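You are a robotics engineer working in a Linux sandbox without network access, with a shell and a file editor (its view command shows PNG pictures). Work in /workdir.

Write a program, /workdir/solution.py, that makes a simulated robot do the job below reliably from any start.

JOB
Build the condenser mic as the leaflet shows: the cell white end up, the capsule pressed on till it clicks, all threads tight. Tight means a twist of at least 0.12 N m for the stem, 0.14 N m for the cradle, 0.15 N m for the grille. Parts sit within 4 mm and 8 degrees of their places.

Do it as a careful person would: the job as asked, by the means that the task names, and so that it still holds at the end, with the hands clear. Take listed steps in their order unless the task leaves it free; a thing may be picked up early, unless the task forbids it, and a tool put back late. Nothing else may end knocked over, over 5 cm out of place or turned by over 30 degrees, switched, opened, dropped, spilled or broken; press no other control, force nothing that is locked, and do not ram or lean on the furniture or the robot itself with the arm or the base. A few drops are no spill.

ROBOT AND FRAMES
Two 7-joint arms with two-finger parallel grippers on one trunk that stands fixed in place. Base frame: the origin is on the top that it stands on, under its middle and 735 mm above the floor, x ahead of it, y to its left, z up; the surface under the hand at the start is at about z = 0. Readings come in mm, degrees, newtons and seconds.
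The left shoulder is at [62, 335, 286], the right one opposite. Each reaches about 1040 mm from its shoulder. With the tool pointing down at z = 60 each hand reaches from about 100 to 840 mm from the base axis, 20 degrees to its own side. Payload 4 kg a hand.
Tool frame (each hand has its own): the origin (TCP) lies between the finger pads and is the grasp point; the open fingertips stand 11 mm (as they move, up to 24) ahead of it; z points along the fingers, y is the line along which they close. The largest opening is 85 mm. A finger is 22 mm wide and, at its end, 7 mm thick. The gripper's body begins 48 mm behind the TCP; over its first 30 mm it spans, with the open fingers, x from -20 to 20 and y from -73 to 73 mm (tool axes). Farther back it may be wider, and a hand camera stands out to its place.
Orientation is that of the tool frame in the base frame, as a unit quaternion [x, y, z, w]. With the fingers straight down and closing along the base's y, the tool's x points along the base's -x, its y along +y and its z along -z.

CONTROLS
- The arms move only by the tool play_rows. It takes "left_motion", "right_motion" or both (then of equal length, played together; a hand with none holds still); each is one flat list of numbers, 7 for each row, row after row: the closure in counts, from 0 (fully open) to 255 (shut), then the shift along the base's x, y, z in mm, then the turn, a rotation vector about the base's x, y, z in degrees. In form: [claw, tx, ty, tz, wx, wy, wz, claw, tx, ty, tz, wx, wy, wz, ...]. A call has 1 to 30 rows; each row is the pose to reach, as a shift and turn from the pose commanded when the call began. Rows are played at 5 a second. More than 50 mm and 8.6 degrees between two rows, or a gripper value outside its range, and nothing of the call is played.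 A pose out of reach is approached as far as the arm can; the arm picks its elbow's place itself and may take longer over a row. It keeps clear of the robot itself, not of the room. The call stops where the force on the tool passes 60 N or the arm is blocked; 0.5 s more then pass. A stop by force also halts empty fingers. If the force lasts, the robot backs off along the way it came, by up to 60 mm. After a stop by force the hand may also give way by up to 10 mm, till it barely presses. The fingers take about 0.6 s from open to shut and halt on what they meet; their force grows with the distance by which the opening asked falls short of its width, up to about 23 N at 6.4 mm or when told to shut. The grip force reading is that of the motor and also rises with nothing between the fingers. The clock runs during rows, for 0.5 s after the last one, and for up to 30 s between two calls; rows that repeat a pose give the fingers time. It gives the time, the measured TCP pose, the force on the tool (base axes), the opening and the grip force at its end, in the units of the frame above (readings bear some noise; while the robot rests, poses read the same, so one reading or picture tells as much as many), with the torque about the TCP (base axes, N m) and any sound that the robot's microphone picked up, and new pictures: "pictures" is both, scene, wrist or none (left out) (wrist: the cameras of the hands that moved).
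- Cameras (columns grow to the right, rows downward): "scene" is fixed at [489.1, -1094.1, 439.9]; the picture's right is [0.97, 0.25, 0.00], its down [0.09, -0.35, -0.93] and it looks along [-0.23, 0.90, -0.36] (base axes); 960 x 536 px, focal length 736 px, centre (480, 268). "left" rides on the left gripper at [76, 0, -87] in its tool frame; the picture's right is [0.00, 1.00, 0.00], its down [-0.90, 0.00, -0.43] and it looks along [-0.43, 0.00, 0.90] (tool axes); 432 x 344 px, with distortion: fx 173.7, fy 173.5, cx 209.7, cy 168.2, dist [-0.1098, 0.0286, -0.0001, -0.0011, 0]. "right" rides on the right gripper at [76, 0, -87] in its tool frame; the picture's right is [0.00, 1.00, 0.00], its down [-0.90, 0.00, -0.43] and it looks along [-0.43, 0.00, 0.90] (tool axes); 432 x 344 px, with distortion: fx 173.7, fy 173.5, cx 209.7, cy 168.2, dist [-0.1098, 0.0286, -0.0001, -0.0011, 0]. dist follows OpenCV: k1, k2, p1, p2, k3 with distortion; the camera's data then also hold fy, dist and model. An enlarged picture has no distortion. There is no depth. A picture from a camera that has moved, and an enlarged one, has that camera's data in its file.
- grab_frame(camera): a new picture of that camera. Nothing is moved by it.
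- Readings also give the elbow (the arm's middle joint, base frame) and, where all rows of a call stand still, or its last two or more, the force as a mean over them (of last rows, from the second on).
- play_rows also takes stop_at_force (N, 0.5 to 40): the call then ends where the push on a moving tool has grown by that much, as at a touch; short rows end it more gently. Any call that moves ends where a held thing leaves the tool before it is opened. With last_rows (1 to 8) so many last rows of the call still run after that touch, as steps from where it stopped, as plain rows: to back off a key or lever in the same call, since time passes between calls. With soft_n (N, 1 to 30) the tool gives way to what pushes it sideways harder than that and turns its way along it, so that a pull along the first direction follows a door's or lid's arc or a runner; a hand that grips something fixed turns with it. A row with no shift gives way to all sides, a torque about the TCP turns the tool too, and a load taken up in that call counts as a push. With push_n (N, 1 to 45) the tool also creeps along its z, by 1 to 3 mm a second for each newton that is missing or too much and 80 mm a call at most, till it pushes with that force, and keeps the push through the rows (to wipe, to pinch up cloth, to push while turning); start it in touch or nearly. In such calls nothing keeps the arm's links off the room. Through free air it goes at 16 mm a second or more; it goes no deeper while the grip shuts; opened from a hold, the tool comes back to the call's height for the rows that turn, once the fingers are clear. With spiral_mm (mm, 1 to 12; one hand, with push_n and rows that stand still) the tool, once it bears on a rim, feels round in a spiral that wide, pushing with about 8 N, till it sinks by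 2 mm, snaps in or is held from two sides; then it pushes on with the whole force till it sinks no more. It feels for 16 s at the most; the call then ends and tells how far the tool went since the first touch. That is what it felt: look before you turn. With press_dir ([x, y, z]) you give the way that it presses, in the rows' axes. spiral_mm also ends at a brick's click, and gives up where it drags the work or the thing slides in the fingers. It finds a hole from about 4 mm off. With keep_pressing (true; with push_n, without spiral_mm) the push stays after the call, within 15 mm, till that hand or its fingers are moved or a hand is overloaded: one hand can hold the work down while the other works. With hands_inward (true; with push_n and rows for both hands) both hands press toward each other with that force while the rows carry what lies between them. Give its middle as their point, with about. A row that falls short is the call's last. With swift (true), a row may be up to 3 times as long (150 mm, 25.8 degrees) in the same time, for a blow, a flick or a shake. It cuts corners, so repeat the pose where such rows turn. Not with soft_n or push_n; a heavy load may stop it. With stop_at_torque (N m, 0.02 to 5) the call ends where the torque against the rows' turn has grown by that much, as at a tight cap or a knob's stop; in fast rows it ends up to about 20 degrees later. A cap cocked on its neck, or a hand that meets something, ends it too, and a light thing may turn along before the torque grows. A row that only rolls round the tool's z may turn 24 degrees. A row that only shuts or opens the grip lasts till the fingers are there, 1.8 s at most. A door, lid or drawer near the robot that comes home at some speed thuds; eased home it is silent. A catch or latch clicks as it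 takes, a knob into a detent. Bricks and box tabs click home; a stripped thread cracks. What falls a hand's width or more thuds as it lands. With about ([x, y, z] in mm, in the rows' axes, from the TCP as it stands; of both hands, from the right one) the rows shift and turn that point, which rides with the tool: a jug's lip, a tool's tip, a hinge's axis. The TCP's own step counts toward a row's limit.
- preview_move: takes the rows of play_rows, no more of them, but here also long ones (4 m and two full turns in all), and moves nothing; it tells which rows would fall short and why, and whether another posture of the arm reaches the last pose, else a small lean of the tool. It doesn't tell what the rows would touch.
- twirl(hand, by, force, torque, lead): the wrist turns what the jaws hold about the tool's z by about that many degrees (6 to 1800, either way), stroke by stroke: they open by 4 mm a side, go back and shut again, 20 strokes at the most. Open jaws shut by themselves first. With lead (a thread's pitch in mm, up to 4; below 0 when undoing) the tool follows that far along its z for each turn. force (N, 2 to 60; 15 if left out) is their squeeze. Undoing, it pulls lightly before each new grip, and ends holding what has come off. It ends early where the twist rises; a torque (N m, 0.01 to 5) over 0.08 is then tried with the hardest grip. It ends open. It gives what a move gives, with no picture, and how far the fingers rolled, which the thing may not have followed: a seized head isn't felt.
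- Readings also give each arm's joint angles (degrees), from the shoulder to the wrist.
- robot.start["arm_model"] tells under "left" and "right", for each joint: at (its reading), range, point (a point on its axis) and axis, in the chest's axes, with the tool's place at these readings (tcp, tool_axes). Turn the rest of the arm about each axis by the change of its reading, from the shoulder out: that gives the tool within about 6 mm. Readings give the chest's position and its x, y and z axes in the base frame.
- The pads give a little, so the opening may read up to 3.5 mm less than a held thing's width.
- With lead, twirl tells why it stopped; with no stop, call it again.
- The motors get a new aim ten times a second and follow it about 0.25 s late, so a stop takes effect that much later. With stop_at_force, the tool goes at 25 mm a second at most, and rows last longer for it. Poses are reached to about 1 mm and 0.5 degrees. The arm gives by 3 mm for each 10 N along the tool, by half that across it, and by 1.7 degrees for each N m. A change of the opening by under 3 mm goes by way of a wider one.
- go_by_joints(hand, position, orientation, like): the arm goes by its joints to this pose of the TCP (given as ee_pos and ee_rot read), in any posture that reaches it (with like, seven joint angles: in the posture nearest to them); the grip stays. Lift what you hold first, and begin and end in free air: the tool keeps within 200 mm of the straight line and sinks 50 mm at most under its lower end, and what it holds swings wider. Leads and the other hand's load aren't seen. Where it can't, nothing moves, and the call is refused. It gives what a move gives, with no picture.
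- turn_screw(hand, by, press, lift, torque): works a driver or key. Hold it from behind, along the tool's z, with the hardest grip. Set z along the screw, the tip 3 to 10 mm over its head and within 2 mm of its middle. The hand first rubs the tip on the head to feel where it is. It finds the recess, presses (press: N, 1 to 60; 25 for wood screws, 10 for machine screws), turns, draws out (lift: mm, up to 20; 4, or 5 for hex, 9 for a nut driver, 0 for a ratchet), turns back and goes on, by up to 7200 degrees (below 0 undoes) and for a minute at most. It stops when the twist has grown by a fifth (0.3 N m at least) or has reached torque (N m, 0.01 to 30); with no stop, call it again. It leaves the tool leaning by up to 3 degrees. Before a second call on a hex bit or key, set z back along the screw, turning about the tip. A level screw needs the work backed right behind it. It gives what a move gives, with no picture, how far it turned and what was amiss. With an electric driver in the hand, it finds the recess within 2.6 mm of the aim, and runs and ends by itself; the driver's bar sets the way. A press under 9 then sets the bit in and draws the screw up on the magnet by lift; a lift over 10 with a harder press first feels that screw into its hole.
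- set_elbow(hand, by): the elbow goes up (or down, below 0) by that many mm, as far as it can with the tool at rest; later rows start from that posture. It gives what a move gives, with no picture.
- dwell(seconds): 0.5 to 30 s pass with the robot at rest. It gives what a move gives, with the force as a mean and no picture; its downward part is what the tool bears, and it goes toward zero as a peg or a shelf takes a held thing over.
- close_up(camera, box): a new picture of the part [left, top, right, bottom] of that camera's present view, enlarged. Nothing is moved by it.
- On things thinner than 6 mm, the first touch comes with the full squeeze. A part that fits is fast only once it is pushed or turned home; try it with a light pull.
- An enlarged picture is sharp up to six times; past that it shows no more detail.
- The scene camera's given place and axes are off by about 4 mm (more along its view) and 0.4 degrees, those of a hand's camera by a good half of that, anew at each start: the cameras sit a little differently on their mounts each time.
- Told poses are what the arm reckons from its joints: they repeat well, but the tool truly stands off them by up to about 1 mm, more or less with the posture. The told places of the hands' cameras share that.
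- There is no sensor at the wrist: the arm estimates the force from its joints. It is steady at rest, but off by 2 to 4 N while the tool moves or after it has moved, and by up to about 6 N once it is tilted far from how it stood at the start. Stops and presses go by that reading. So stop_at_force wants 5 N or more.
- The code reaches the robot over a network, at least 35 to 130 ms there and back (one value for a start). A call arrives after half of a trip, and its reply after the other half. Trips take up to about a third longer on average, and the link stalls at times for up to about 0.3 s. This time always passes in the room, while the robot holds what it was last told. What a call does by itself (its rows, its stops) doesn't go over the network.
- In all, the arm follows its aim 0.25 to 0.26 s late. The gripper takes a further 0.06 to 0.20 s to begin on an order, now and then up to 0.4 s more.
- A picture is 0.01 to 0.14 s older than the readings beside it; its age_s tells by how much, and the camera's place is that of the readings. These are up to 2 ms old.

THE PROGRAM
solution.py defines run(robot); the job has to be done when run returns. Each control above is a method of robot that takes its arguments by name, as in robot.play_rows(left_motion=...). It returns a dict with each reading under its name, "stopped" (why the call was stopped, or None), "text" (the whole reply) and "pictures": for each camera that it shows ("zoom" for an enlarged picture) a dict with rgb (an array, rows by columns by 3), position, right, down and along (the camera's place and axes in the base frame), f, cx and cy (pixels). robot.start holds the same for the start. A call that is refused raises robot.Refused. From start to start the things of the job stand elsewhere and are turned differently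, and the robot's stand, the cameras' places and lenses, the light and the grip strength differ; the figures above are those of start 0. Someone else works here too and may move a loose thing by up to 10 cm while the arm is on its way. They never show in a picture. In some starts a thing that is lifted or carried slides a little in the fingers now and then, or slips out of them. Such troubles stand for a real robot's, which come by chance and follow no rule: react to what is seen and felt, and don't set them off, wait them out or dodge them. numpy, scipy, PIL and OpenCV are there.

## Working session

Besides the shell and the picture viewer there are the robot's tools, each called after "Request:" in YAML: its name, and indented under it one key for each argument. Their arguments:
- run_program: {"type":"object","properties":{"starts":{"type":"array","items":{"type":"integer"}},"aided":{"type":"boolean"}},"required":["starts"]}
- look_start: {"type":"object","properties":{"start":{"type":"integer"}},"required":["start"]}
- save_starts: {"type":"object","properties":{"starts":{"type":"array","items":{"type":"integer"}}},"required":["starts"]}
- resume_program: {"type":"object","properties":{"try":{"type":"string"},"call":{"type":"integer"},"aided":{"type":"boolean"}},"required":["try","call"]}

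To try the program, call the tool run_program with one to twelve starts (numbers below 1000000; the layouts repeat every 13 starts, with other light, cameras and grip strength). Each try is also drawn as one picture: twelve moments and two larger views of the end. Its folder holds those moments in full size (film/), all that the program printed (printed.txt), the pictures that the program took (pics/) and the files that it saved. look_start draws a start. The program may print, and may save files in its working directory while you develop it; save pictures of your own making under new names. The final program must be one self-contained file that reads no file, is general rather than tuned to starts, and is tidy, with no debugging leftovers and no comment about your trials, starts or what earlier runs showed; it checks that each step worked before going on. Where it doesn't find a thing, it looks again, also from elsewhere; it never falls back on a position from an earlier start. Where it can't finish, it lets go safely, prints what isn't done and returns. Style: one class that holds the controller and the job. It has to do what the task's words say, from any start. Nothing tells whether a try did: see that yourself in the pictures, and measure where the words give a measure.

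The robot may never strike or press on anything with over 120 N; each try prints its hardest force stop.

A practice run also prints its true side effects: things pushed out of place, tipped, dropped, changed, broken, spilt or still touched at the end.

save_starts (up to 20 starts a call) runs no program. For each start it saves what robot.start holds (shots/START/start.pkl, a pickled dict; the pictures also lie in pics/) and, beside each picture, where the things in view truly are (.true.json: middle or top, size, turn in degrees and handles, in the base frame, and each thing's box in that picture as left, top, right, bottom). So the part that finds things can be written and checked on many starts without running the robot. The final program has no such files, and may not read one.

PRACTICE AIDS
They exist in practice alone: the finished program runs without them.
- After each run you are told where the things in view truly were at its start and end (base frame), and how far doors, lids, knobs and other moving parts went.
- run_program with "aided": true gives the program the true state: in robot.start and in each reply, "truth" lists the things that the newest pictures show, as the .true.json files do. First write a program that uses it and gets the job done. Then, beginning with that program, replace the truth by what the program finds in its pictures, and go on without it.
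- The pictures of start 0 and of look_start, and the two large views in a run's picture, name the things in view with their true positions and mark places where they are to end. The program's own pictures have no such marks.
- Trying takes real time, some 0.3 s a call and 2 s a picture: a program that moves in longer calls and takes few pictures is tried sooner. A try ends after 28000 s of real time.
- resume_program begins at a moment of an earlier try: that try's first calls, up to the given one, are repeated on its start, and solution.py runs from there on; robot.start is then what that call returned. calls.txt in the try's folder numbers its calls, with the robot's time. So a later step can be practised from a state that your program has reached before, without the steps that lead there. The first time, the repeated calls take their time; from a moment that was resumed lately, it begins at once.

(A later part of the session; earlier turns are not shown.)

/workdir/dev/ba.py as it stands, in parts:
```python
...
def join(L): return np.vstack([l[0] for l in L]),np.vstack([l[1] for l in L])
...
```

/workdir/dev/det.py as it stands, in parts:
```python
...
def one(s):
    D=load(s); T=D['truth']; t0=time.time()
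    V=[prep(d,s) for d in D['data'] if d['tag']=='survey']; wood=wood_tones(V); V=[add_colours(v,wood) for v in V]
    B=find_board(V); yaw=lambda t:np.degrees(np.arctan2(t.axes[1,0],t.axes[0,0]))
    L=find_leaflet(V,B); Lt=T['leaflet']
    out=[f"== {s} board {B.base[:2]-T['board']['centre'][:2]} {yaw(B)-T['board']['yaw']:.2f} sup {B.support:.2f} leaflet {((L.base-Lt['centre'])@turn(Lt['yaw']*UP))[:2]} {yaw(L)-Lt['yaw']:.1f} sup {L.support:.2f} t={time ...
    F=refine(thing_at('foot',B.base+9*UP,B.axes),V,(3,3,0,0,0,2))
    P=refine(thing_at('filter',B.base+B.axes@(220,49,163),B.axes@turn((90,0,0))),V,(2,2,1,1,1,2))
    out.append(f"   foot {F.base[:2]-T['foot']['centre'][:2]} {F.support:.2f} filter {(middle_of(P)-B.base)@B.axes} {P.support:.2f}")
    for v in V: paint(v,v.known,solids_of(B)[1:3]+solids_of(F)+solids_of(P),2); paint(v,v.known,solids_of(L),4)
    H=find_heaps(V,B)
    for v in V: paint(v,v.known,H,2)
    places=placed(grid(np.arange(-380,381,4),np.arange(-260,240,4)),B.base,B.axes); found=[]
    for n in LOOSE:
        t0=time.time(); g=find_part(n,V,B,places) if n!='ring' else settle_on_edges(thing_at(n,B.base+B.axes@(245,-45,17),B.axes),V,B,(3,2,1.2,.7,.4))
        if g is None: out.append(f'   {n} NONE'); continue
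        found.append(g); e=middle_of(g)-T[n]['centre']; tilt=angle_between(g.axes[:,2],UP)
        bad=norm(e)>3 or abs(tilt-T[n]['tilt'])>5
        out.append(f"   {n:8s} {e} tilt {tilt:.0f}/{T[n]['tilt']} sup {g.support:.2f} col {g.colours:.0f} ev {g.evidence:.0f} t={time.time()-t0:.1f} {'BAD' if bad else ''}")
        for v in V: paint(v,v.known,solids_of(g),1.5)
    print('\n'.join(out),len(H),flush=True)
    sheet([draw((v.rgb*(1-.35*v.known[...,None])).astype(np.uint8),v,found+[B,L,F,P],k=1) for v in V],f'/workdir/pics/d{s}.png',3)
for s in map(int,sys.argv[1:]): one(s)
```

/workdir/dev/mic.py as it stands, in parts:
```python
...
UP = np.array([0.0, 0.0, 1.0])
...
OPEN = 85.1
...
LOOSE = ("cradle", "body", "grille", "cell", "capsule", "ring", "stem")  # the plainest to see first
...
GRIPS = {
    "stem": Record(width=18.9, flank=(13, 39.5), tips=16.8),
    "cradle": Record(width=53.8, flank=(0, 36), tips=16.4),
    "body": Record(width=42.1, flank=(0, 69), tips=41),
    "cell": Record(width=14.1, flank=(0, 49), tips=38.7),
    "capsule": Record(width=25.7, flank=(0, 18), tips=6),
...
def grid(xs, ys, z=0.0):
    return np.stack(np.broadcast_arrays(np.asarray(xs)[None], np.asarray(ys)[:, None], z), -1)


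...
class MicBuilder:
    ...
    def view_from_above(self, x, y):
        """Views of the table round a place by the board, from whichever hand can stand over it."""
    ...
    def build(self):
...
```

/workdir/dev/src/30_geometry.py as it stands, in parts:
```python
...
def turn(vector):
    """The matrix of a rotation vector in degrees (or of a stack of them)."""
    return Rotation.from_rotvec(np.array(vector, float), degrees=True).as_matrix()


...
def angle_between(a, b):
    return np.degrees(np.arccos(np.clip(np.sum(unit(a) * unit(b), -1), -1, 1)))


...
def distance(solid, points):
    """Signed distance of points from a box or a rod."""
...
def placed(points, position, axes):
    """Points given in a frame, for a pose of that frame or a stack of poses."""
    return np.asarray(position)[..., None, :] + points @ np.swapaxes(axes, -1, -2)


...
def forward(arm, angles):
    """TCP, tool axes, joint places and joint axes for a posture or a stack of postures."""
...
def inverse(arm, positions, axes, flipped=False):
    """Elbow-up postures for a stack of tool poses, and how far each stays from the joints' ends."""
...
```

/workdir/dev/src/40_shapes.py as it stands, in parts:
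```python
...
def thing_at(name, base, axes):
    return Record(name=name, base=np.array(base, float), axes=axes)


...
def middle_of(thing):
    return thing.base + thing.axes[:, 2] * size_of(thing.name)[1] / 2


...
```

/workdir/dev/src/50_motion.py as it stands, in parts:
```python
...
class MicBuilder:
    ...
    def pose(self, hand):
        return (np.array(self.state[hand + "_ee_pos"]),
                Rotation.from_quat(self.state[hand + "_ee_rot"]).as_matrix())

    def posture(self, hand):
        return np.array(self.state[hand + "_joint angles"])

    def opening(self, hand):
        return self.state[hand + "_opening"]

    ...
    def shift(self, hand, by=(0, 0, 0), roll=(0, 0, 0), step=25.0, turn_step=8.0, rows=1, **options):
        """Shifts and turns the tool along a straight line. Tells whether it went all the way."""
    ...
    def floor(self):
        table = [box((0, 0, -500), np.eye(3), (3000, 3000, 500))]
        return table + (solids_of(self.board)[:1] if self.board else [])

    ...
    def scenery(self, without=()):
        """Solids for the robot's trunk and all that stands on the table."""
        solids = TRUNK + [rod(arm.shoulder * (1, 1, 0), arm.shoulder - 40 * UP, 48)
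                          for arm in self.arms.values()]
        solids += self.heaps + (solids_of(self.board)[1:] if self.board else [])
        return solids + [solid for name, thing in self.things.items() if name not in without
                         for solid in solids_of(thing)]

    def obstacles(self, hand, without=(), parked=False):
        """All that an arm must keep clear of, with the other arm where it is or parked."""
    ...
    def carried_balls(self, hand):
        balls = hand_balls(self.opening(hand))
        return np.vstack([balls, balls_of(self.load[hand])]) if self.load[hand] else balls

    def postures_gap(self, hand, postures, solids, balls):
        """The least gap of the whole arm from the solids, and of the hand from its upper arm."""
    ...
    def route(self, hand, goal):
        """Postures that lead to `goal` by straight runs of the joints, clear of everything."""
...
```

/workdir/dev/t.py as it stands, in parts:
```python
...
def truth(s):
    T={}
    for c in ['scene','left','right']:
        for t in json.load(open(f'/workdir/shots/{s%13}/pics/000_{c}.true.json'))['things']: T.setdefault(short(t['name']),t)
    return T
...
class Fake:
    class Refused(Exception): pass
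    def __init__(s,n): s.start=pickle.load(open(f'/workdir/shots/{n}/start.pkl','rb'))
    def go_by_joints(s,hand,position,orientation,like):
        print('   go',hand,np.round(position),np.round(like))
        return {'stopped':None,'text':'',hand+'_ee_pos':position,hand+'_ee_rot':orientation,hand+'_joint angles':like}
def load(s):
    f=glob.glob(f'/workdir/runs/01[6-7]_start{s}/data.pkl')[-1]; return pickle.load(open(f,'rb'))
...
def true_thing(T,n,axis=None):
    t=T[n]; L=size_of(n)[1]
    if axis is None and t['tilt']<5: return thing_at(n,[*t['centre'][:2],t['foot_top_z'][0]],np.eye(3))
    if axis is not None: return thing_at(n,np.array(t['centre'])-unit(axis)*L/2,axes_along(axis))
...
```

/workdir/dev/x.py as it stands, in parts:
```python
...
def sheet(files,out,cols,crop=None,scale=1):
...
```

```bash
        paint(view, view.blind, [solid for thing in behind for solid in solids_of(thing)], margin=1.5)
        return view

    def look_around(self, hand):
        """Views of all that the camera sees past the fingers."""
        return [self.snap(hand, (u, v), 3) for v in (55, 160) for u in (72, 210, 348)]

    def calibrate(self, hand):
        """Finds how the camera sits on its mount from where it sees the open fingers."""
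        self.grip(hand, OPEN)
        position, axes = self.pose(hand)
        views = [self.snap(hand, self.pixel_of(hand, position + side * axes[:, 1]), 5, masked=False)
                 for side in (-45, 45)]
        fingers = refine(thing_at("fingers", position, axes), views, (3, 3, 3, 0.25, 0.25, 0.25),
                         blurs=(4, 3, 2, 1.2, 0.7, 0.4, 0.2, 0.1, 0.1), pivot=views[0].eye)
        if fingers.support < 0.5:
            raise Setback(f"the {hand} camera doesn't see its fingers well")
        self.cameras[hand] = into_frame(thing_at("camera", views[0].eye, views[0].axes), fingers.base, fingers.axes)

    def glimpse_board(self):
        """Finds the board roughly, from where the cameras are."""
        picture = self.call("grab_frame", camera="scene")["pictures"]["scene"]
        scene = view_of(picture, np.array(picture["position"]),
                        np.array([picture["right"], picture["down"], picture["along"]]).T)
        views = [scene] + [self.snap(hand, PICTURE / 2, 1.02) for hand in HANDS]
        return find_board([add_colours(view, wood_tones([view])) for view in views])

    def colour_in(self, hand, views, without):
        """Readies views for a search: adds their colours and masks what is known to be there."""
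        if hand not in self.wood:
            self.wood[hand] = wood_tones(views + [self.snap(hand, PICTURE / 2, 1.02)])
        for view in views:
            add_colours(view, self.wood[hand])
            self.mask_known(view, without)
        return views

    def mask_known(self, view, without):
        view.known = view.blind.copy()
        bar = solids_of(self.board)[-1].centre
        paint(view, view.known, [s for s in self.scenery(without) if norm(s.centre - bar) > 1], margin=2)
        if "leaflet" in self.things:
            paint(view, view.known, solids_of(self.things["leaflet"]), margin=4)

    def view_from_above(self, x, y):
        """Views of the table round a place by the board, from whichever hand can stand over it."""
        yaws = np.tile([0, -20, 20, -40, 40, -70, 70], 6)
        stands = np.repeat([(0, 0, 330), (0, 40, 350), (0, -40, 330), (0, 80, 400), (-50, 40, 350), (50, 40, 350)], 7, 0)
        positions = placed(stands + (x, y, 0), self.board.base, self.board.axes)
        axes = self.board.axes @ fingers_down(90 + yaws)
        penalty = np.abs(yaws) + 30 * (np.arange(len(yaws)) // 7)
        hand = min(HANDS, key=lambda h: np.min(penalty + 40 * (h != self.hand)
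                                               + 1000 * (self.postures_for(h, positions, axes)[1] < 0)))
        self.work_with(hand)
        self.grip(hand, OPEN)
        self.travel_to(hand, positions, axes, penalty)
        return self.colour_in(hand, self.look_around(hand), without=STEPS)

    def survey(self, y=-20):
        """Looks over the whole table and finds everything that isn't on the foot yet."""
        for name in set(STEPS) - set(self.put_on):
            self.things.pop(name, None)
        along = (190, 0, -190) if self.hand != "left" else (-190, 0, 190)
        views = [view for x in along for view in self.view_from_above(x, y)]
        if "foot" not in self.things:
            self.find_fixtures(views)
        loose = [name for name in ("filter",) + LOOSE if name not in self.put_on]
        for view in views:
            self.mask_known(view, without=loose)
        for name in sorted(loose, key=lambda name: name not in HOLDERS):
            if name in HOLDERS:
                base, rotation = HOLDERS[name]
                guess = out_of_frame(thing_at(name, base, turn(rotation)), self.board.base, self.board.axes)
                self.note(refine(guess, views, (2, 2, 0.5, 0, 0, 2)))
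            if name not in self.things:
                self.search(name, views, self.on_board(0, -10, 0), (380, 250))
            for view in views:
                paint(view, view.known, solids_of(self.things[name]) if name in self.things else [], 1.5)

    def find_fixtures(self, views):
        """Finds the board, the leaflet, the foot and whatever else is big."""
        board = find_board(views)
        leaflet = board and find_leaflet(views, board)
        if not leaflet or board.support < 0.4:
            raise Setback("the board and the leaflet were not found")
        self.board, self.things["leaflet"] = board, leaflet
        if not self.note(refine(thing_at("foot", self.on_board(0, 0), board.axes), views, (4, 4, 0, 0, 0, 2))):
            raise Setback("the foot was not found")
        base, rotation = HOLDERS["filter"]
        pop_filter = out_of_frame(thing_at("filter", base, turn(rotation)), board.base, board.axes)
        for view in views:
            self.mask_known(view, without=())
            paint(view, view.known, solids_of(pop_filter), 2)
        self.heaps = find_heaps(views, board)

    def note(self, fit):
        """Takes a fitted pose for true if the pictures bear it out."""
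        if fit and fit.support > 0.3:
            self.things[fit.name] = fit
            return True
        return False

    def search(self, name, views, middle, reach):
        """Searches views for a loose part, within some reach along and across the board."""
        places = grid(*(np.arange(-r, r + 1, 4) for r in reach))
        return self.note(find_part(name, views, self.board, placed(places, middle * (1, 1, 0), self.board.axes)))

    def refit(self, hand, name):
        """Looks closely at where a loose part should be. Tells whether it is there."""
        thing = self.things[name]
        if name == "filter":
            view = self.look(hand, thing.base - 25 * thing.axes[:, 1], 75)
            return self.note(refine(thing, [view], (2, 2, 0.5, 0.5, 0.5, 2)))
        view = self.look(hand, middle_of(thing), norm(size_of(name) * (1, 0.5)) + 8)
        return self.note(fit_at_rest(thing, [view], self.board))

    def confirm(self, hand, name):
        """Makes sure that a loose part is still about where it was, and else seeks it nearby."""
        last = middle_of(self.things[name])
        if self.refit(hand, name) and norm(middle_of(self.things[name]) - last) < 8:
            return
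        del self.things[name]
        self.seek_nearby(hand, name, last)
        raise Setback(f"the {name} was not where it had been")

    def seek_nearby(self, hand, name, last):
        views = self.colour_in(hand, self.look_around(hand), without=[name])
        return self.search(name, views, last, (140, 140))

    def check_load(self, hand):
        """Measures how a part sits in the fingers."""
        self.check_grip(hand, self.load[hand].name)
        held, (position, axes) = self.carried(hand), self.pose(hand)
        if held.name == "filter":
            views = [self.look(hand, held.base, 45), self.look(hand, end_of(held)[0], 25)]
        else:
            views = [self.look(hand, middle_of(held), norm(size_of(held.name) * (1, 0.5)) + 8)]
        fit = fit_in_hand(held, views, position, axes)
        if fit.support < 0.25:
            raise Setback(f"the {held.name} sits amiss in the fingers")
        self.load[hand] = into_frame(fit, position, axes)

    def check_mount(self, hand, name):
        """Measures where the foot or a part on it stands, and moves the whole mic's place with it."""
        thing = self.things[name]
        before = [self.things[part] for part in self.put_on[([None] + self.put_on).index(name if name != "foot" else None):]]
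        before += [self.carried(hand)] if self.load[hand] else []
        top = thing.base + size_of(name)[1] * UP
        if name == "foot":
            views = [self.look(hand, thing.base + 15 * UP, 70, before),
                     self.look(hand, thing.base + thing.axes @ (0, -25, 30), 40, before)]
        else:
            views = [self.look(hand, top - 15 * UP, size_of(name)[0] + 18, before)]
        fit = refine(thing, views, (3, 3, 0.1, 0, 0, 3 * (name == "foot")))
        if fit.support < 0.3:
            raise Setback(f"the {name} is not where it should be")
        for part in ["foot"] + self.put_on:
            self.things[part].base += fit.base - thing.base if part != name else 0
        self.things[name] = fit

E
cat >> src/47_find.py <<'E'

def fit_at_rest(guess, views, board):
    """Fits a part whose place is known to a few mm, taking its height from what it rests on."""
    if abs(guess.axes[2, 2]) > 0.999:
        return refine(guess, views, (4, 4, 0.1, 0, 0, 0))
    fit = refine(guess, views, (4, 4, 1.5, 5, 5, 5))
    rest = resting_bases(fit.name, board, middle_of(fit), fit.axes)
    if abs(rest[2] - fit.base[2]) < 3:
        fit = refine(thing_at(fit.name, rest, fit.axes), views, (2, 2, 0.3, 2, 2, 2), blurs=(1.2, 0.7, 0.4, 0.2))
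    return fit


def fit_in_hand(held, views, position, axes):
    """Fits a part between the pads, where it can slide and swing in their plane only."""
    def fit(slide, sink, swing, blurs):
        ways = np.diag([slide, 0.15, sink, 0.3, swing, 0.1])
        return refine(held, views, np.c_[ways[:, :3] @ axes.T, ways[:, 3:] @ axes.T], blurs,
                      pivot=position + 12 * axes[:, 2])

    firm, slid = fit(0.7, 0.4, 0.5, (1, 0.6, 0.4, 0.2, 0.2)), fit(2, 6, 5, (4, 3, 2, 1.2, 0.7, 0.4, 0.2, 0.2))
    return slid if slid.support > firm.support + 0.05 else firm


E
cat > src/70_handle.py <<'E'
    # -----------------------------------------------------------------------------------------
    # Choosing grasps and places
    # -----------------------------------------------------------------------------------------
    def seat_of(self, name, height):
        """A part in its place on the foot, with its lower end at a height over the foot's underside."""
        foot = self.things["foot"]
        if name == "filter":
            axes = foot.axes @ turn((90, 0, 0))
            return thing_at(name, foot.base + foot.axes @ SOCKET + height * UP - axes @ FILTER_TIP, axes)
        base = self.things[STEPS[name].on].base
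        return thing_at(name, (*base[:2], foot.base[2] + height), np.eye(3))

    def grasp_hardship(self, hand, thing, grasps, without=(), lift=LIFT):
        """How awkward each of some grasps on a thing is, with the other arm parked."""
        solids = self.obstacles(hand, without=[thing.name, *without], parked=True)
        return self.hardship(hand, thing.base + grasps[0] @ thing.axes.T, thing.axes @ grasps[1],
                             GRIPS[thing.name].width, solids, lift)

    def seat_hardship(self, hand, name):
        """How awkward each grasp from above is when the part is put on."""
        seat = self.seat_of(name, STEPS[name].ends)
        mic = [] if name == "filter" else ["foot"] + self.put_on
        return self.grasp_hardship(hand, seat, top_grasps(name), mic)

    def direct_plans(self, thing):
        """Plans to take an upright part from above with a hand that can also put it on."""
        plans, grasps = [], top_grasps(thing.name)
        for hand in HANDS if end_of(thing)[1][2] > 0.997 else ():
            at_seat = self.seat_hardship(hand, thing.name)
            cost = self.grasp_hardship(hand, thing, grasps) + (at_seat if thing.name == "filter" else at_seat.min())
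            cost += self.way_cost(hand, thing, grasps)
            plans += [Record(cost=cost.min(), hand=hand, grasp=[part[cost.argmin()] for part in grasps], goal=None)]
        return [plan for plan in plans if plan.cost < np.inf]

    def way_cost(self, hand, thing, grasps):
        """How far the arms have to move for each grasp."""
        postures = self.postures_for(hand, thing.base + grasps[0] @ thing.axes.T, thing.axes @ grasps[1])[0]
        return 0.05 * np.abs(postures - self.posture(hand)).max(1) + 20 * (hand != self.hand)

    def free_spots(self, name):
        """Open places on the board, the roomiest first, from where a hand can put the part on."""
        spots = placed(grid(np.arange(-220, 221, 20), (-45, -20, 5, 30), BOARD_TOP).reshape(-1, 3),
                       self.board.base, self.board.axes)
        room = np.minimum(gap(self.scenery(without=[name]), spots[:, None] + [[0, 0, 10], [0, 0, 60]], 0), 85)
        room -= norm(spots - self.board.base) / 20
        chosen = []
        for spot in spots[np.argsort(-room)][:np.sum(room > 40)]:
            if all(norm(spot - other) > 45 for other in chosen) and len(chosen) < 4:
                if self.direct_plans(thing_at(name, spot, np.eye(3))):
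                    chosen.append(spot)
        return chosen

    def stand_up_plans(self, thing, spots):
        """Plans to take a part with a slanted grasp and stand it upright on a free spot."""
        return self.moving_plans(thing, [thing_at(thing.name, spot, np.eye(3)) for spot in spots], 75)

    def moving_plans(self, thing, goals, steepest=180):
        """For each hand, the best plan to take a round part and set it down in one of some poses."""
        positions, axes, slants, weakness = slanted_grasps(thing.name)
        kept = slants <= steepest
        grasps, weakness = spun(positions[kept], axes[kept], 24), weakness[kept]
        plans = []
        for hand in HANDS:
            pick = self.grasp_hardship(hand, thing, grasps).reshape(-1, 24)
            pick += self.way_cost(hand, thing, grasps).reshape(-1, 24) + weakness[:, None]
            best = np.argsort(pick.min(1))[:min(np.isfinite(pick.min(1)).sum(), 60)]
            for goal in goals if len(best) else ():
                drops = spun(positions[kept][best], axes[kept][best], 12)
                drop = self.grasp_hardship(hand, goal, drops).reshape(-1, 12)
                cost = pick[best].min(1) + drop.min(1)
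                i = cost.argmin()
                chosen = 24 * best[i] + pick[best[i]].argmin()
                spin = turn((30 * drop[i].argmin() - 15 * pick[best[i]].argmin()) * UP)
                plans.append(Record(cost=cost[i], hand=hand, grasp=[part[chosen] for part in grasps],
                                    goal=thing_at(goal.name, goal.base, goal.axes @ spin)))
        return [plan for plan in plans if plan.cost < np.inf]

    def plan_for(self, name):
        """How to take a part: to put it on at once, to stand it up first, or to lay it out for that."""
        thing = self.things[name]
        plans = self.direct_plans(thing)
        if not plans and name != "filter":
            spots = self.free_spots(name)
            plans = self.stand_up_plans(thing, spots)
            for spot in spots:
                if not plans:
                    lying = axes_along(ring_of(8) @ self.board.axes.T)
                    goals = [thing_at(name, *pose) for pose in zip(resting_bases(name, self.board, spot, lying), lying)]
                    plans = sorted(self.moving_plans(thing, goals), key=lambda plan: plan.cost)
                    plans = list(itertools.islice((p for p in plans if self.stand_up_plans(p.goal, [spot])), 1))
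        if not plans:
            raise Setback(f"no hand can take the {name} where it is")
        return min(plans, key=lambda plan: plan.cost)

    # -----------------------------------------------------------------------------------------
    # Taking and setting down
    # -----------------------------------------------------------------------------------------
    def take(self, hand, name, grasp):
        """Picks a part up, with a look from afar and another just before the fingers reach it."""
        def grasp_pose(back):
            tool = out_of_frame(thing_at("tool", *grasp), self.things[name].base, self.things[name].axes)
            return tool.base - back * tool.axes[:, 2], tool.axes

        tip = tip_reach(GRIPS[name].width)
        clear = tip - ((shell_of(name) - grasp[0]) @ grasp[1])[:, 2].min() + 8
        self.work_with(hand)
        self.grip(hand, GRIPS[name].width + PLAY)
        position, axes = grasp_pose(HOVER)
        self.travel_to(hand, position, axes[None])
        self.confirm(hand, name)
        self.settle(hand, *grasp_pose(min(clear, HOVER)))
        self.confirm(hand, name)
        position, axes = grasp_pose(0)
        self.shift(hand, position - min(clear, HOVER) * axes[:, 2] - self.pose(hand)[0],
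                   turn_between(self.pose(hand)[1], axes))
        if not self.shift(hand, min(clear, HOVER) * axes[:, 2], step=4, stop_at_force=8):
            raise Setback(f"the fingers met something on their way to the {name}")
        held = into_frame(self.things[name], *self.pose(hand))
        self.close_on(hand, name)
        self.load[hand] = centred(held)
        self.last_seen = self.things.pop(name)
        self.shift(hand, 12 * UP, step=4)
        self.shift(hand, (LIFT - 12) * UP, step=15)
        self.check_grip(hand, name)

    def set_down(self, hand, goal):
        """Sets the held part down in a pose at rest and lets go of it."""
        position, axes = tool_poses(self.load[hand], goal.base + LIFT * UP, goal.axes)
        self.travel_to(hand, position, axes[None])
        self.check_load(hand)
        now = self.carried(hand)
        axes = turn_onto(now.axes[:, 2], goal.axes[:, 2]) @ now.axes
        self.settle(hand, *tool_poses(self.load[hand], goal.base + 8 * UP, axes))
        self.lower(hand, 16, force=5, step=1)
        self.check_grip(hand, goal.name)
        middle = middle_of(self.carried(hand))
        self.let_go(hand, goal.name)
        self.things[goal.name] = thing_at(goal.name, resting_bases(goal.name, self.board, middle, goal.axes), goal.axes)
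        self.back_off(hand)
        self.confirm(hand, goal.name)

    def fetch(self, name):
        """Ends with a hand holding the part from straight above, and tells which."""
        for _ in range(4):
            for y in (-20, -90, 40):
                if name not in self.things:
                    self.survey(y)
            if name not in self.things:
                raise Setback(f"the {name} is nowhere to be seen")
            plan = self.plan_for(name)
            self.take(plan.hand, name, plan.grasp)
            if not plan.goal:
                return plan.hand
            self.set_down(plan.hand, plan.goal)
        raise Setback(f"the {name} could not be stood up")

E
cat >> src/48_grasps.py <<'E'
def centred(held):
    """A part in the tool frame, as the shutting pads leave it."""
    middle, axis = middle_of(held), held.axes[:, 2]
    squared = turn_onto(axis, axis * ((0, 1, 0) if held.name == "filter" else (1, 0, 1)))
    return thing_at(held.name, middle * (1, 0, 1) + squared @ (held.base - middle), squared @ held.axes)


E
cat > src/80_job.py <<'E'
    # -----------------------------------------------------------------------------------------
    # Putting parts on
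    # -----------------------------------------------------------------------------------------
    def line_up(self, hand, height):
        """Holds the part upright over its place, with its lower end at a height over the foot's underside."""
        now = self.carried(hand)
        seat = self.seat_of(now.name, height)
        axes = seat.axes if now.name == "filter" else turn_onto(now.axes[:, 2], UP) @ now.axes
        self.settle(hand, *tool_poses(self.load[hand], seat.base, axes))

    def height_held(self, hand):
        return end_of(self.carried(hand))[0][2] - self.things["foot"].base[2]

    def bring(self, hand, name):
        """Carries the held part over its place and measures both."""
        step = STEPS[name]
        top = max(self.things[part].base[2] + size_of(part)[1] for part in ["foot"] + self.put_on)
        over = step.meets + 45 if name != "filter" else step.meets + 30
        over = over if name == "filter" else max(over, top - BOARD_TOP + 20)
        seat, grasps = self.seat_of(name, over), top_grasps(name)
        axes = seat.axes @ grasps[1]
        positions = seat.base + grasps[0] @ seat.axes.T
        penalty = self.seat_hardship(hand, name)
        if name == "filter":
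            penalty += 10 * angle_between(grasps[1][:, :, 0], self.load[hand].axes[0])
        if step.pitch:
            wrists = self.postures_for(hand, positions, axes)[0][:, 6]
            penalty += 0.3 * np.abs(self.tightening_way(hand) * wrists + STROKE / 2)
        self.travel_to(hand, positions, axes, penalty)
        self.check_load(hand)
        self.check_mount(hand, step.on)

    def insert(self, hand, name):
        """Lowers the held part into its place, feeling for the way in if it lands on the rim."""
        step = STEPS[name]
        self.bring(hand, name)
        self.line_up(hand, step.meets + 14)
        self.check_load(hand)
        self.line_up(hand, step.meets + 3)
        self.lower(hand, step.meets + 3 - step.rests + 4, force=22 if name == "capsule" else 6)
        self.log("inserted", name, self.height_held(hand), step.rests)
        if self.height_held(hand) > step.rests + 2.2:
            self.shift(hand, rows=2, push_n=10, spiral_mm=3)
            self.log("spiral", self.state["text"][:300], self.height_held(hand))
        self.check_grip(hand, name)
        if self.height_held(hand) > step.rests + 2.2:
            raise Setback(f"the {name} did not go in")
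        self.things[name] = self.seat_of(name, step.rests if step.pitch else step.ends)
        self.put_on.append(name)
        self.load[hand] = None

    def tightening_way(self, hand):
        """Whether the last joint's reading grows (1) or falls (-1) as the tool rolls clockwise."""
        _, axes, _, joint_axes = forward(self.arms[hand], self.posture(hand))
        return np.sign(joint_axes[6] @ axes[:, 2])

    def roll(self, hand, angle, sink=0.0, **options):
        """Rolls the tool clockwise, as seen from above. Tells how far it went."""
        before = self.pose(hand)[1]
        if self.shift(hand, -sink * UP, angle * self.aim[hand][1][:, 2], turn_step=22, **options):
            return angle
        return (turn_between(before, self.pose(hand)[1]) @ before[:, 2] + 30 * np.sign(angle)) % (360 * np.sign(angle)) - 30 * np.sign(angle)

    def wind_back(self, hand, name, wanted):
        """Takes a new grip, farther back if the wrist has no room left to turn so far. Tells its room."""
        way = self.tightening_way(hand)
        if WRIST_END - way * self.posture(hand)[6] < wanted:
            self.let_go(hand, name)
            self.roll(hand, -np.clip(way * self.posture(hand)[6] + STROKE / 2, 0, STROKE))
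            self.close_on(hand, name)
        return WRIST_END - way * self.posture(hand)[6]

    def run_down(self, hand, name):
        """Screws a part down in quick strokes to just short of its seat."""
        step = STEPS[name]
        whole = 360 * (step.rests - step.ends) / step.pitch - 50
        while self.turned.setdefault(name, 0) < whole:
            stroke = min(whole - self.turned[name], STROKE)
            stroke = min(stroke, self.wind_back(hand, name, stroke - 30))
            went = self.roll(hand, stroke, step.pitch * stroke / 360, stop_at_torque=0.4)
            self.turned[name] += went
            self.log("stroke", name, went, self.posture(hand), self.state[hand + "_elbow"], self.force(hand), self.twist(hand), self.pose(hand)[0])
            if went != stroke:
                return

    def tighten(self, hand, name):
        """Turns on in small steps till the twist shows that the thread is tight."""
        self.wind_back(hand, name, 120)
        free, trace = [], []
        for _ in range(250):
            self.wind_back(hand, name, 3)
            twist = self.twist(hand) - (np.median(free) if len(free) > 3 else 0)
            trace.append(twist)
            if len(trace) > 1 and min(trace[-2:]) > TIGHT:
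                self.log("tight", name, self.turned[name], np.round(trace, 2))
                return
            if twist < 0.12:
                free.append(self.twist(hand))
            angle = 2.0 if twist < 0.12 else 0.7
            self.turned[name] += self.roll(hand, angle, STEPS[name].pitch * angle / 360)
        raise Setback(f"the {name} does not get tight")

    def hold_body(self, hand):
        """Grips the body from the side, so that it can't turn in the cradle."""
        body, tip = self.things["body"], tip_reach(GRIPS["body"].width)
        axes = np.array([turn((0, slant, 0)) @ fingers_down(yaw) for slant in (90, 80, 70, 60) for yaw in (0, 180)])
        positions, axes = spun(46 * UP + (12 - tip) * axes[:, :, 2], axes, 36)
        positions += body.base
        worker = self.pose(OTHER[hand])[0] * (1, 1, 0)
        sweep = [rod(worker + low * UP, worker + (low + 200) * UP, radius)
                 for low, radius in ((180, 44), (205, 72), (280, 112))]
        solids = self.obstacles(hand, without=["body", "cell", "capsule", "ring", "grille"])
        solids = [s for s in solids if s.half[0] != 78] + sweep
        cost = self.hardship(hand, positions, axes, GRIPS["body"].width + 6, solids, lift=0)
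        if cost.min() == np.inf:
            return False
        self.grip(hand, GRIPS["body"].width + 6 + PLAY)
        i = self.travel_to(hand, positions - HOVER * axes[:, :, 2], axes, cost)
        self.settle(hand, positions[i] - 45 * axes[i][:, 2], axes[i])
        if not self.shift(hand, 45 * axes[i][:, 2], step=4, stop_at_force=8):
            raise Setback("the fingers met something on their way to the body")
        before = self.force(hand)
        self.close_on(hand, "body")
        self.log("holding", cost[i], axes[i][:, 2], self.force(hand) - before, self.posture(hand))
        return True

    def screw(self, hand, name):
        other = OTHER[hand]
        if name == "grille" and not self.hold_body(other):
            self.log("no hold")
        self.run_down(hand, name)
        self.tighten(hand, name)
        twist = self.twist(hand)
        self.let_go(hand, name)
        self.log("release", twist - self.twist(hand))
        if name == "grille":
            self.let_go(other, "body")
            self.back_off(other)
        self.things[name] = self.seat_of(name, STEPS[name].ends)

    def inspect(self, hand, name):
        """Checks by sight that a part stands in its place."""
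        self.check_mount(hand, STEPS[name].on)
        seat = self.seat_of(name, STEPS[name].ends)
        point = end_of(seat)[0] + (size_of(name)[1] if name != "filter" else 30) * UP
        fit = refine(seat, [self.look(hand, point, size_of(name)[0] + 20)], (0.3, 0.3, 4, 0, 0, 0))
        self.log("inspect", name, fit.base - seat.base, fit.support)

    def mount(self, name):
        hand = self.fetch(name)
        self.insert(hand, name)
        if STEPS[name].pitch:
            self.screw(hand, name)
        self.let_go(hand, name)
        self.back_off(hand, 70)
        self.inspect(hand, name)

    def recover(self):
        """Gets the hands clear after a setback."""
        for hand in HANDS:
            if self.pose(hand)[0][2] < 250:
                if self.load[hand]:
                    self.shift(hand, 50 * UP, step=10)
                    name = self.load[hand].name
                    self.set_down(hand, thing_at(name, self.free_spots(name)[0], np.eye(3)))
                else:
                    self.grip(hand, max(self.width[hand], self.opening(hand) + PLAY * (self.width[hand] == 0)))
                    self.back_off(hand, 60)

    def log(self, *words):
        pass

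    def build(self):
        for hand in HANDS:
            self.calibrate(hand)
        self.board = self.glimpse_board()
        self.hand = min(HANDS, key=lambda hand: norm(self.arms[hand].shoulder - self.board.base))
        self.survey()
        for name in STEPS:
            for _ in range(5):
                try:
                    self.mount(name)
                    break
                except Setback as setback:
                    self.log("SETBACK", setback)
                    if name in self.put_on:
                        return
                    self.recover()
            else:
                return


def run(robot):
    MicBuilder(robot).build()
E
python3 - <<'E'
def sub(f,a,b):
    s=open(f).read(); assert a in s,(f,a); open(f,'w').write(s.replace(a,b))
sub('src/10_head.py','import heapq\n','import heapq\nimport itertools\n')
sub('src/20_kit.py','LIFT = 50.0\n','LIFT = 50.0\nSTROKE = 220.0\nWRIST_END = 140.0\nTIGHT = 0.27\n')
E
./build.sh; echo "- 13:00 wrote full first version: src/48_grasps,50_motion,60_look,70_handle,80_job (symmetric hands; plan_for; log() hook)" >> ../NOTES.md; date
```

```text
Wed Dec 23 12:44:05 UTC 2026
```

```bash
cd /workdir/dev; python3 - <<'E'
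s=open('det.py').read()
s=s.replace("    print('\\n'.join(out),len(H),flush=True)","    print('\\n'.join(out),len(H),flush=True); pickle.dump(dict(board=B,heaps=H,things={t.name:t for t in found+[L,F,P]}),open(f'/workdir/dev/worlds/{s%13}.pkl','wb'))")
open('det.py','w').write(s)
E
mkdir -p worlds; export OMP_NUM_THREADS=1 OPENBLAS_NUM_THREADS=1; (python3 det.py 0 14 15 16 17 18 > o1.txt &  python3 det.py 20 21 22 23 24 25 > o2.txt; wait)
cat > fake.py <<'E'
"""kinematic dry run: no physics, perception replaced by the saved world"""
from t import *
import copy
class Kin:
    class Refused(Exception): pass
    def __init__(s,n): s.start=pickle.load(open(f'/workdir/shots/{n}/start.pkl','rb')); s.m=None; s.n=0; s.tz=0
    def rep(s,h,p,A,q): return {'stopped':None,'text':'',h+'_ee_pos':p,h+'_ee_rot':Rotation.from_matrix(A).as_quat(),h+'_joint angles':q}
    def go_by_joints(s,hand,position,orientation,like):
        s.n+=1; return s.rep(hand,position,Rotation.from_quat(orientation).as_matrix(),like)
    def play_rows(s,pictures,left_motion=None,right_motion=None,**k):
        h='left' if left_motion else 'right'; r=np.array(left_motion or right_motion).reshape(-1,7)[-1]; p,A=s.m.pose(h); p=p+r[1:4]; A=turn(r[4:])@A
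        q0=s.m.posture(h); c=[inverse(s.m.arms[h],p[None],A[None],f) for f in (0,1)]
        q,room=min(c,key=lambda c:np.abs(c[0][0]-q0)[:6].max()); q=q[0]
        if np.abs(r[1:]).max()<1e-6: q=q0
        elif room[0]<-10: print('   !! limit',h,q.round(),room)
        o=s.rep(h,p,A,q); o[h+'_opening']=max(OPEN-r[0]/3,s.m.w.get(h,0) if r[0]>250 else 0); return o
class Dry(MicBuilder):
    w={}
    def log(s,*a):
        if a[0] in('SETBACK','holding','no hold'): print('  ',*a)
    def close_on(s,h,n): s.w[h]=GRIPS[n].width; super().close_on(h,n)
    def calibrate(s,h): pass
    def glimpse_board(s): return s.W['board']
    def look_around(s,h): return []
    def colour_in(s,*a,**k): return []
    def survey(s,y=-20):
        for x in (190,0,-190): s.view_from_above(x,y); print(s.hand[0],end='')
        print(); s.things=copy.deepcopy(s.W['things']); s.heaps=s.W['heaps']
    def confirm(s,h,n): pass
    def check_load(s,h): pass
    def check_mount(s,h,n): pass
    def inspect(s,h,n): pass
    def tighten(s,h,n): pass
    def lower(s,h,by,**k): s.shift(h,-(by-4 if by!=16 else 8)*UP)
    def plan_for(s,n):
        t=time.time(); p=super().plan_for(n); T=s.things[n]
        print(f"  {n:8s}{p.hand:6s}cost {p.cost:.0f} tilt {angle_between((T.axes@p.grasp[1])[:,2],-UP):.0f} slant {angle_between(p.grasp[1][:,2],-UP):.0f}",'' if not p.goal else ('-> ',((p.goal.base-s.board.base)@s.board.axes).round(),p.goal.axes[:,2].round(1)),f't={time.time()-t:.1f}'); return p
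def world(n):
    if n!=6: return pickle.load(open(f'worlds/{n}.pkl','rb'))
    T=truth(6); B=thing_at('board',np.array(T['board']['centre'])*[1,1,0],turn(T['board']['yaw']*UP)); th={}
    for k in LOOSE: th[k]=true_thing(T,k) or true_thing(T,k,turn((26,0,0))@UP)
    th['foot']=thing_at('foot',B.base+9*UP,B.axes); th['filter']=thing_at('filter',B.base+B.axes@(220,49,163),B.axes@turn((90,0,0)))
    A=turn(T['leaflet']['yaw']*UP); th['leaflet']=thing_at('leaflet',np.array(T['leaflet']['centre'])*[1,1,0]-94*A[:,1],A@turn((-29.4,0,0)))
    return dict(board=B,things=th,heaps=[])
if __name__=='__main__':
  for n in map(int,sys.argv[1:]):
    r=Kin(n); m=Dry(r); r.m=m; m.W=world(n); t=time.time(); print('==',n,end=' ')
    try: m.build()
    except Setback as e: print('FAIL',e)
    print('  done',len(m.put_on),'moves',r.n,f'{time.time()-t:.0f}s',flush=True)
E
timeout 500 python3 fake.py 0 9
```

```text
== 0 rrr
  stem    right cost 20 tilt 0 slant 0  t=0.1
  cradle  right cost 16 tilt 0 slant 0  t=0.1
  body    right cost 42 tilt 30 slant 30 ('-> ', array([-200.,   30.,    9.]), array([0., 0., 1.])) t=5.3
  body    right cost 14 tilt 0 slant 0  t=0.1
  cell    left  cost 33 tilt 0 slant 0  t=0.1
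  capsule right cost 57 tilt 0 slant 0  t=0.0
  ring    right cost 16 tilt 0 slant 0  t=0.1
  grille  right cost 69 tilt 14 slant 75 ('-> ', array([-160.,  -45.,    9.]), array([0., 0., 1.])) t=1.1
   SETBACK no clear way for the right arm
FAIL the right arm finds no clear pose
  done 6 moves 37 34s
== 9 rrr
  stem    right cost 34 tilt 0 slant 0  t=0.1
  cradle  right cost 22 tilt 0 slant 0  t=0.1
  body    right cost 13 tilt 0 slant 0  t=0.1
  cell    right cost 10 tilt 0 slant 0  t=0.1
  capsule right cost 20 tilt 0 slant 0  t=0.1
  ring    right cost 24 tilt 0 slant 0  t=0.1
  grille  left  cost 34 tilt 0 slant 0  t=0.1
   holding 39.70606705820117 [-0.17  0.97 -0.17] [0. 0. 0.] [-32.36  60.5   -0.   114.88 -47.13  83.12  -3.43]
  filter  right cost 38 tilt 1 slant 90  t=0.0
  done 8 moves 40 3s
```

```bash
cd /workdir/dev; export OMP_NUM_THREADS=1 OPENBLAS_NUM_THREADS=1; python3 - <<'E'
s=open('fake.py').read()
s=s.replace("    def close_on(","""    def route(s,h,g):
        try: return super().route(h,g)
        except Setback:
            E=np.array([s.posture(h),g]); so=s.floor()+s.obstacles(h); b=s.carried_balls(h)
            print('   route',E.round(),forward(s.arms[h],E)[0].round(),s.postures_gap(h,E,so,b)); 
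            for e in E:
                G=[s.postures_gap(h,e[None],[x],b)[0] for x in so]; i=np.argmin(G); print('     ',G[i],so[i].centre,so[i].half)
            raise
    def close_on(""")
open('fake.py','w').write(s)
E
(timeout 550 python3 fake.py 0 1 2 3 4 5 > o1.txt 2>&1 & timeout 550 python3 fake.py 6 7 8 10 11 12 > o2.txt 2>&1; wait); cat o1.txt o2.txt | grep -v "tilt 0 slant 0  t"
```

```text
== 0 rrr
  body    right cost 42 tilt 30 slant 30 ('-> ', array([-200.,   30.,    9.]), array([0., 0., 1.])) t=7.0
  grille  right cost 69 tilt 14 slant 75 ('-> ', array([-160.,  -45.,    9.]), array([0., 0., 1.])) t=1.2
   route [[   6.   54.   -0.   64.    8.   74.   32.]
 [ 135.   65.   -0.  138. -127.  -59.  -20.]] [[ 618. -316.   88.]
 [ 179. -148.   93.]] [20.52 31.94]
      20.519783554750504 [ 733.08 -411.42   54.49] [68.12 68.12 54.49]
      31.94438626988496 [-130.    0.  600.] [ 30.    30.   513.05]
   SETBACK no clear way for the right arm
FAIL the right arm finds no clear pose
  done 6 moves 37 39s
== 1 rrr
  body    left  cost 24 tilt 15 slant 15 ('-> ', array([-200.,  -20.,    9.]), array([0., 0., 1.])) t=6.3
  grille  right cost 26 tilt 15 slant 15 ('-> ', array([-200.,   30.,    9.]), array([0., 0., 1.])) t=5.3
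   route [[ 63.  -5.   0.  35.   0.  15. -78.]
 [ 86.  62.   0. 141. 145.  98. -13.]] [[ 210.   26. 1196.]
 [ 275. -153.  141.]] [124.75  15.54]
      159.25293765254185 [995.92 429.24   9.  ] [3000  500 3000]
      15.54207899579842 [ 327.43 -209.79  277.08] [78 75 98]
   SETBACK no clear way for the left arm
  done 7 moves 46 28s
== 2 rrr
  stem    right cost 38 tilt 30 slant 30 ('-> ', array([-140.,   30.,    9.]), array([0., 0., 1.])) t=4.3
  cell    left  cost 45 tilt 30 slant 30 ('-> ', array([-200.,   30.,    9.]), array([0., 0., 1.])) t=6.2
   route [[ 64.  -5.   0.  35.   0.  15. 100.]
 [ 86.  62.   0. 141. 145.  98. -13.]] [[ 210.   26. 1196.]
 [ 274. -153.  141.]] [124.74  15.56]
      161.17843988314132 [997.1  427.82   9.  ] [3000  500 3000]
      15.559129339723228 [ 326.69 -209.06  277.08] [78 75 98]
   SETBACK no clear way for the left arm
  done 7 moves 41 25s
== 3 rrr
  stem    right cost 40 tilt 19 slant 90 ('-> ', array([-136.,    5.,   19.]), array([-0.7,  0.7,  0. ])) t=4.3
  stem    right cost 75 tilt 15 slant 75 ('-> ', array([-180.,  -45.,    9.]), array([0., 0., 1.])) t=0.9
   route [[  69.   23.   -0.  132.   25.   33.   44.]
 [ 135.   64.   -0.  134. -130.  -62.  -15.]] [[ 223. -108.   88.]
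 [ 160. -134.   90.]] [46.01 32.43]
      46.010118497986575 [215.62  -7.55  84.02] [16.5  16.5   5.35]
      32.43150697517794 [-29.   0.  96.] [98 36 13]
   SETBACK no clear way for the right arm
FAIL the right arm finds no clear pose
  done 0 moves 8 43s
== 4 rrr
  stem    right cost 51 tilt 30 slant 30 ('-> ', array([120.,  30.,   9.]), array([0., 0., 1.])) t=2.7
  cell    left  cost 39 tilt 15 slant 15 ('-> ', array([-200.,   30.,    9.]), array([0., 0., 1.])) t=4.3
   SETBACK no hand can take the capsule where it is
   SETBACK no hand can take the capsule where it is
   SETBACK no hand can take the capsule where it is
   SETBACK no hand can take the capsule where it is
   SETBACK no hand can take the capsule where it is
  done 4 moves 26 23s
== 5 rrr
  cradle  right cost 46 tilt 27 slant 45 ('-> ', array([-140.,    5.,    9.]), array([0., 0., 1.])) t=3.9
  cell    right cost 28 tilt 15 slant 15 ('-> ', array([-200.,   30.,    9.]), array([0., 0., 1.])) t=7.1
  capsule right cost 69 tilt 45 slant 45 ('-> ', array([-160.,  -45.,    9.]), array([0., 0., 1.])) t=1.5
   route [[ 64.  -5.   0.  35.   0.  15. 100.]
 [ 86.  62.   0. 141. 144.  98. -13.]] [[ 210.   25. 1196.]
 [ 274. -153.  141.]] [124.74  15.59]
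      158.60482688926356 [994.72 428.57   9.  ] [3000  500 3000]
      15.59369516133468 [ 326.02 -209.83  277.08] [78 75 98]
   SETBACK no clear way for the left arm
  done 7 moves 44 31s
== 6 rrr
  cell    right cost 58 tilt 30 slant 30 ('-> ', array([-200.,   30.,    9.]), array([0., 0., 1.])) t=4.5
   SETBACK no hand can take the capsule where it is
   SETBACK no hand can take the capsule where it is
   SETBACK no hand can take the capsule where it is
   SETBACK no hand can take the capsule where it is
   SETBACK no hand can take the capsule where it is
  done 4 moves 28 26s
== 7 lll
  grille  left  cost 40 tilt 30 slant 30 ('-> ', array([-200.,   30.,    9.]), array([0., 0., 1.])) t=5.4
   holding 45.310689324839544 [-0.34 -0.93 -0.17] [0. 0. 0.] [ -3.8   62.92   0.   135.74 -70.39  73.04  17.83]
  filter  right cost 21 tilt 0 slant 90  t=0.0
  done 8 moves 61 12s
== 8 rrr
  cell    left  cost 34 tilt 4 slant 90 ('-> ', array([-178.,  -63.,   16.]), array([1., 0., 0.])) t=3.0
  cell    right cost 118 tilt 15 slant 75 ('-> ', array([-160.,  -45.,    9.]), array([0., 0., 1.])) t=0.6
   route [[ 146.   65.   -0.  125. -145.  -67.   -6.]
 [  20.   -5.   -0.   35.   -0.   15.   -6.]] [[  84. -149.   72.]
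 [ 379. -214. 1196.]] [ 27.86 124.73]
      27.85707721651457 [ 0.  0. 45.] [50. 50. 45.]
      137.71176565364365 [ 168.23   58.77 1142.53] [78 75 98]
   SETBACK no clear way for the right arm
   route [[ 151.   62.   -0.  117. -151.  -76.    1.]
 [  20.   -5.   -0.   35.   -0.   15.    1.]] [[  26. -149.   88.]
 [ 379. -214. 1196.]] [ 37.01 124.73]
      37.01107264332753 [ 0.  0. 45.] [50. 50. 45.]
      131.89228374247466 [ 168.23   58.77 1142.53] [78 75 98]
   SETBACK no clear way for the right arm
   route [[ 155.   61.   -0.  108. -156.  -86.    5.]
 [  20.   -5.   -0.   35.   -0.   15.    5.]] [[ -32. -149.  103.]
 [ 379. -214. 1196.]] [ 40.97 124.73]
      40.9717796715573 [-29.   0.  96.] [98 36 13]
      127.95615788743791 [ 168.23   58.77 1142.53] [78 75 98]
   SETBACK no clear way for the right arm
   route [[ 158.   61.   -0.   97. -159.  -95.    8.]
 [  20.   -5.   -0.   35.   -0.   15.    8.]] [[ -90. -149.  119.]
 [ 379. -214. 1196.]] [ 52.57 124.73]
      52.56677709557488 [-29.   0.  96.] [98 36 13]
      125.26472726084478 [ 168.23   58.77 1142.53] [78 75 98]
   SETBACK no clear way for the right arm
   route [[ 160.   62.   -0.   86. -160. -105.   11.]
 [  20.   -5.   -0.   35.   -0.   15.   11.]] [[-148. -149.  134.]
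 [ 379. -214. 1196.]] [ 75.   123.17]
      74.99751736052494 [  59.9 -330.1  122.9] [ 48.   48.  122.9]
      123.16751008293997 [ 168.23   58.77 1142.53] [78 75 98]
   SETBACK no clear way for the right arm
  done 3 moves 31 80s
== 10 rrr
  cradle  right cost 35 tilt 15 slant 15 ('-> ', array([-140.,   30.,    9.]), array([0., 0., 1.])) t=3.9
   holding 49.879421510278064 [ 0.63 -0.75 -0.17] [0. 0. 0.] [ 76.88  60.8    0.   126.7  153.51  86.7   -3.39]
  filter  right cost 18 tilt 2 slant 90  t=0.0
  done 8 moves 49 17s
== 11 rrr
  cradle  right cost 49 tilt 30 slant 30 ('-> ', array([-120.,   30.,    9.]), array([0., 0., 1.])) t=2.5
  cell    left  cost 39 tilt 2 slant 90 ('-> ', array([-178.,  -13.,   16.]), array([1., 0., 0.])) t=1.4
  cell    left  cost 106 tilt 15 slant 75 ('-> ', array([-160.,  -45.,    9.]), array([0., 0., 1.])) t=0.7
   SETBACK no hand can take the capsule where it is
   SETBACK no hand can take the capsule where it is
   SETBACK no hand can take the capsule where it is
   SETBACK no hand can take the capsule where it is
   SETBACK no hand can take the capsule where it is
  done 4 moves 35 31s
== 12 rrr
  stem    right cost 66 tilt 30 slant 90 ('-> ', array([-165.,   30.,   19.]), array([ 0.7, -0.7,  0. ])) t=3.4
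  stem    right cost 69 tilt 15 slant 75 ('-> ', array([180., -20.,   9.]), array([0., 0., 1.])) t=0.7
   holding 45.32950782331271 [ 0.17 -0.97 -0.17] [0. 0. 0.] [  48.12   60.64    0.    125.52 -148.54   85.25    3.26]
  filter  right cost 18 tilt 3 slant 90  t=0.0
  done 8 moves 59 27s
```

```bash
cd /workdir/dev; cat > top.py <<'E'
from fake import *
ims=[]
for n in map(int,sys.argv[1:]):
    r=Kin(n); m=Dry(r); W=world(n); m.board=W['board']; m.things=W['things']; m.heaps=W['heaps']
    G=placed(grid(np.arange(-520,521,1.6),np.arange(330,-420,-1.6)),m.board.base,m.board.axes); im=np.full(G.shape,255,np.uint8)
    im[distance(m.floor()[1],G+5*UP)<0]=(200,220,255)
    for s in m.scenery():
        for z in (8,20,50,100,160,240): im[distance(s,G+z*UP)<0]=(z,150-z//2,60)
    for k,t in m.things.items():
        p=(middle_of(t)-m.board.base)@m.board.axes; cv2.putText(im,k[:4],(int((p[0]+520)/1.6),int((330-p[1])/1.6)),0,.45,(0,0,0))
        if k=='capsule': print(n,p,t.axes[:,2]@m.board.axes)
    cv2.putText(im,str(n),(5,25),0,.9,(0,0,0)); ims.append(im)
sheet(ims,'/workdir/pics/top.png',2)
E
python3 top.py 0 4 6 11
```

```text
0 [337.26  47.25   9.67] [0. 0. 1.]
4 [244.62 135.23  10.98] [ 0.  0. -1.]
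6 [ 144. -102.   14.] [ 0.44 -0.    0.9 ]
11 [241.83  78.34  19.63] [0. 0. 1.]
```

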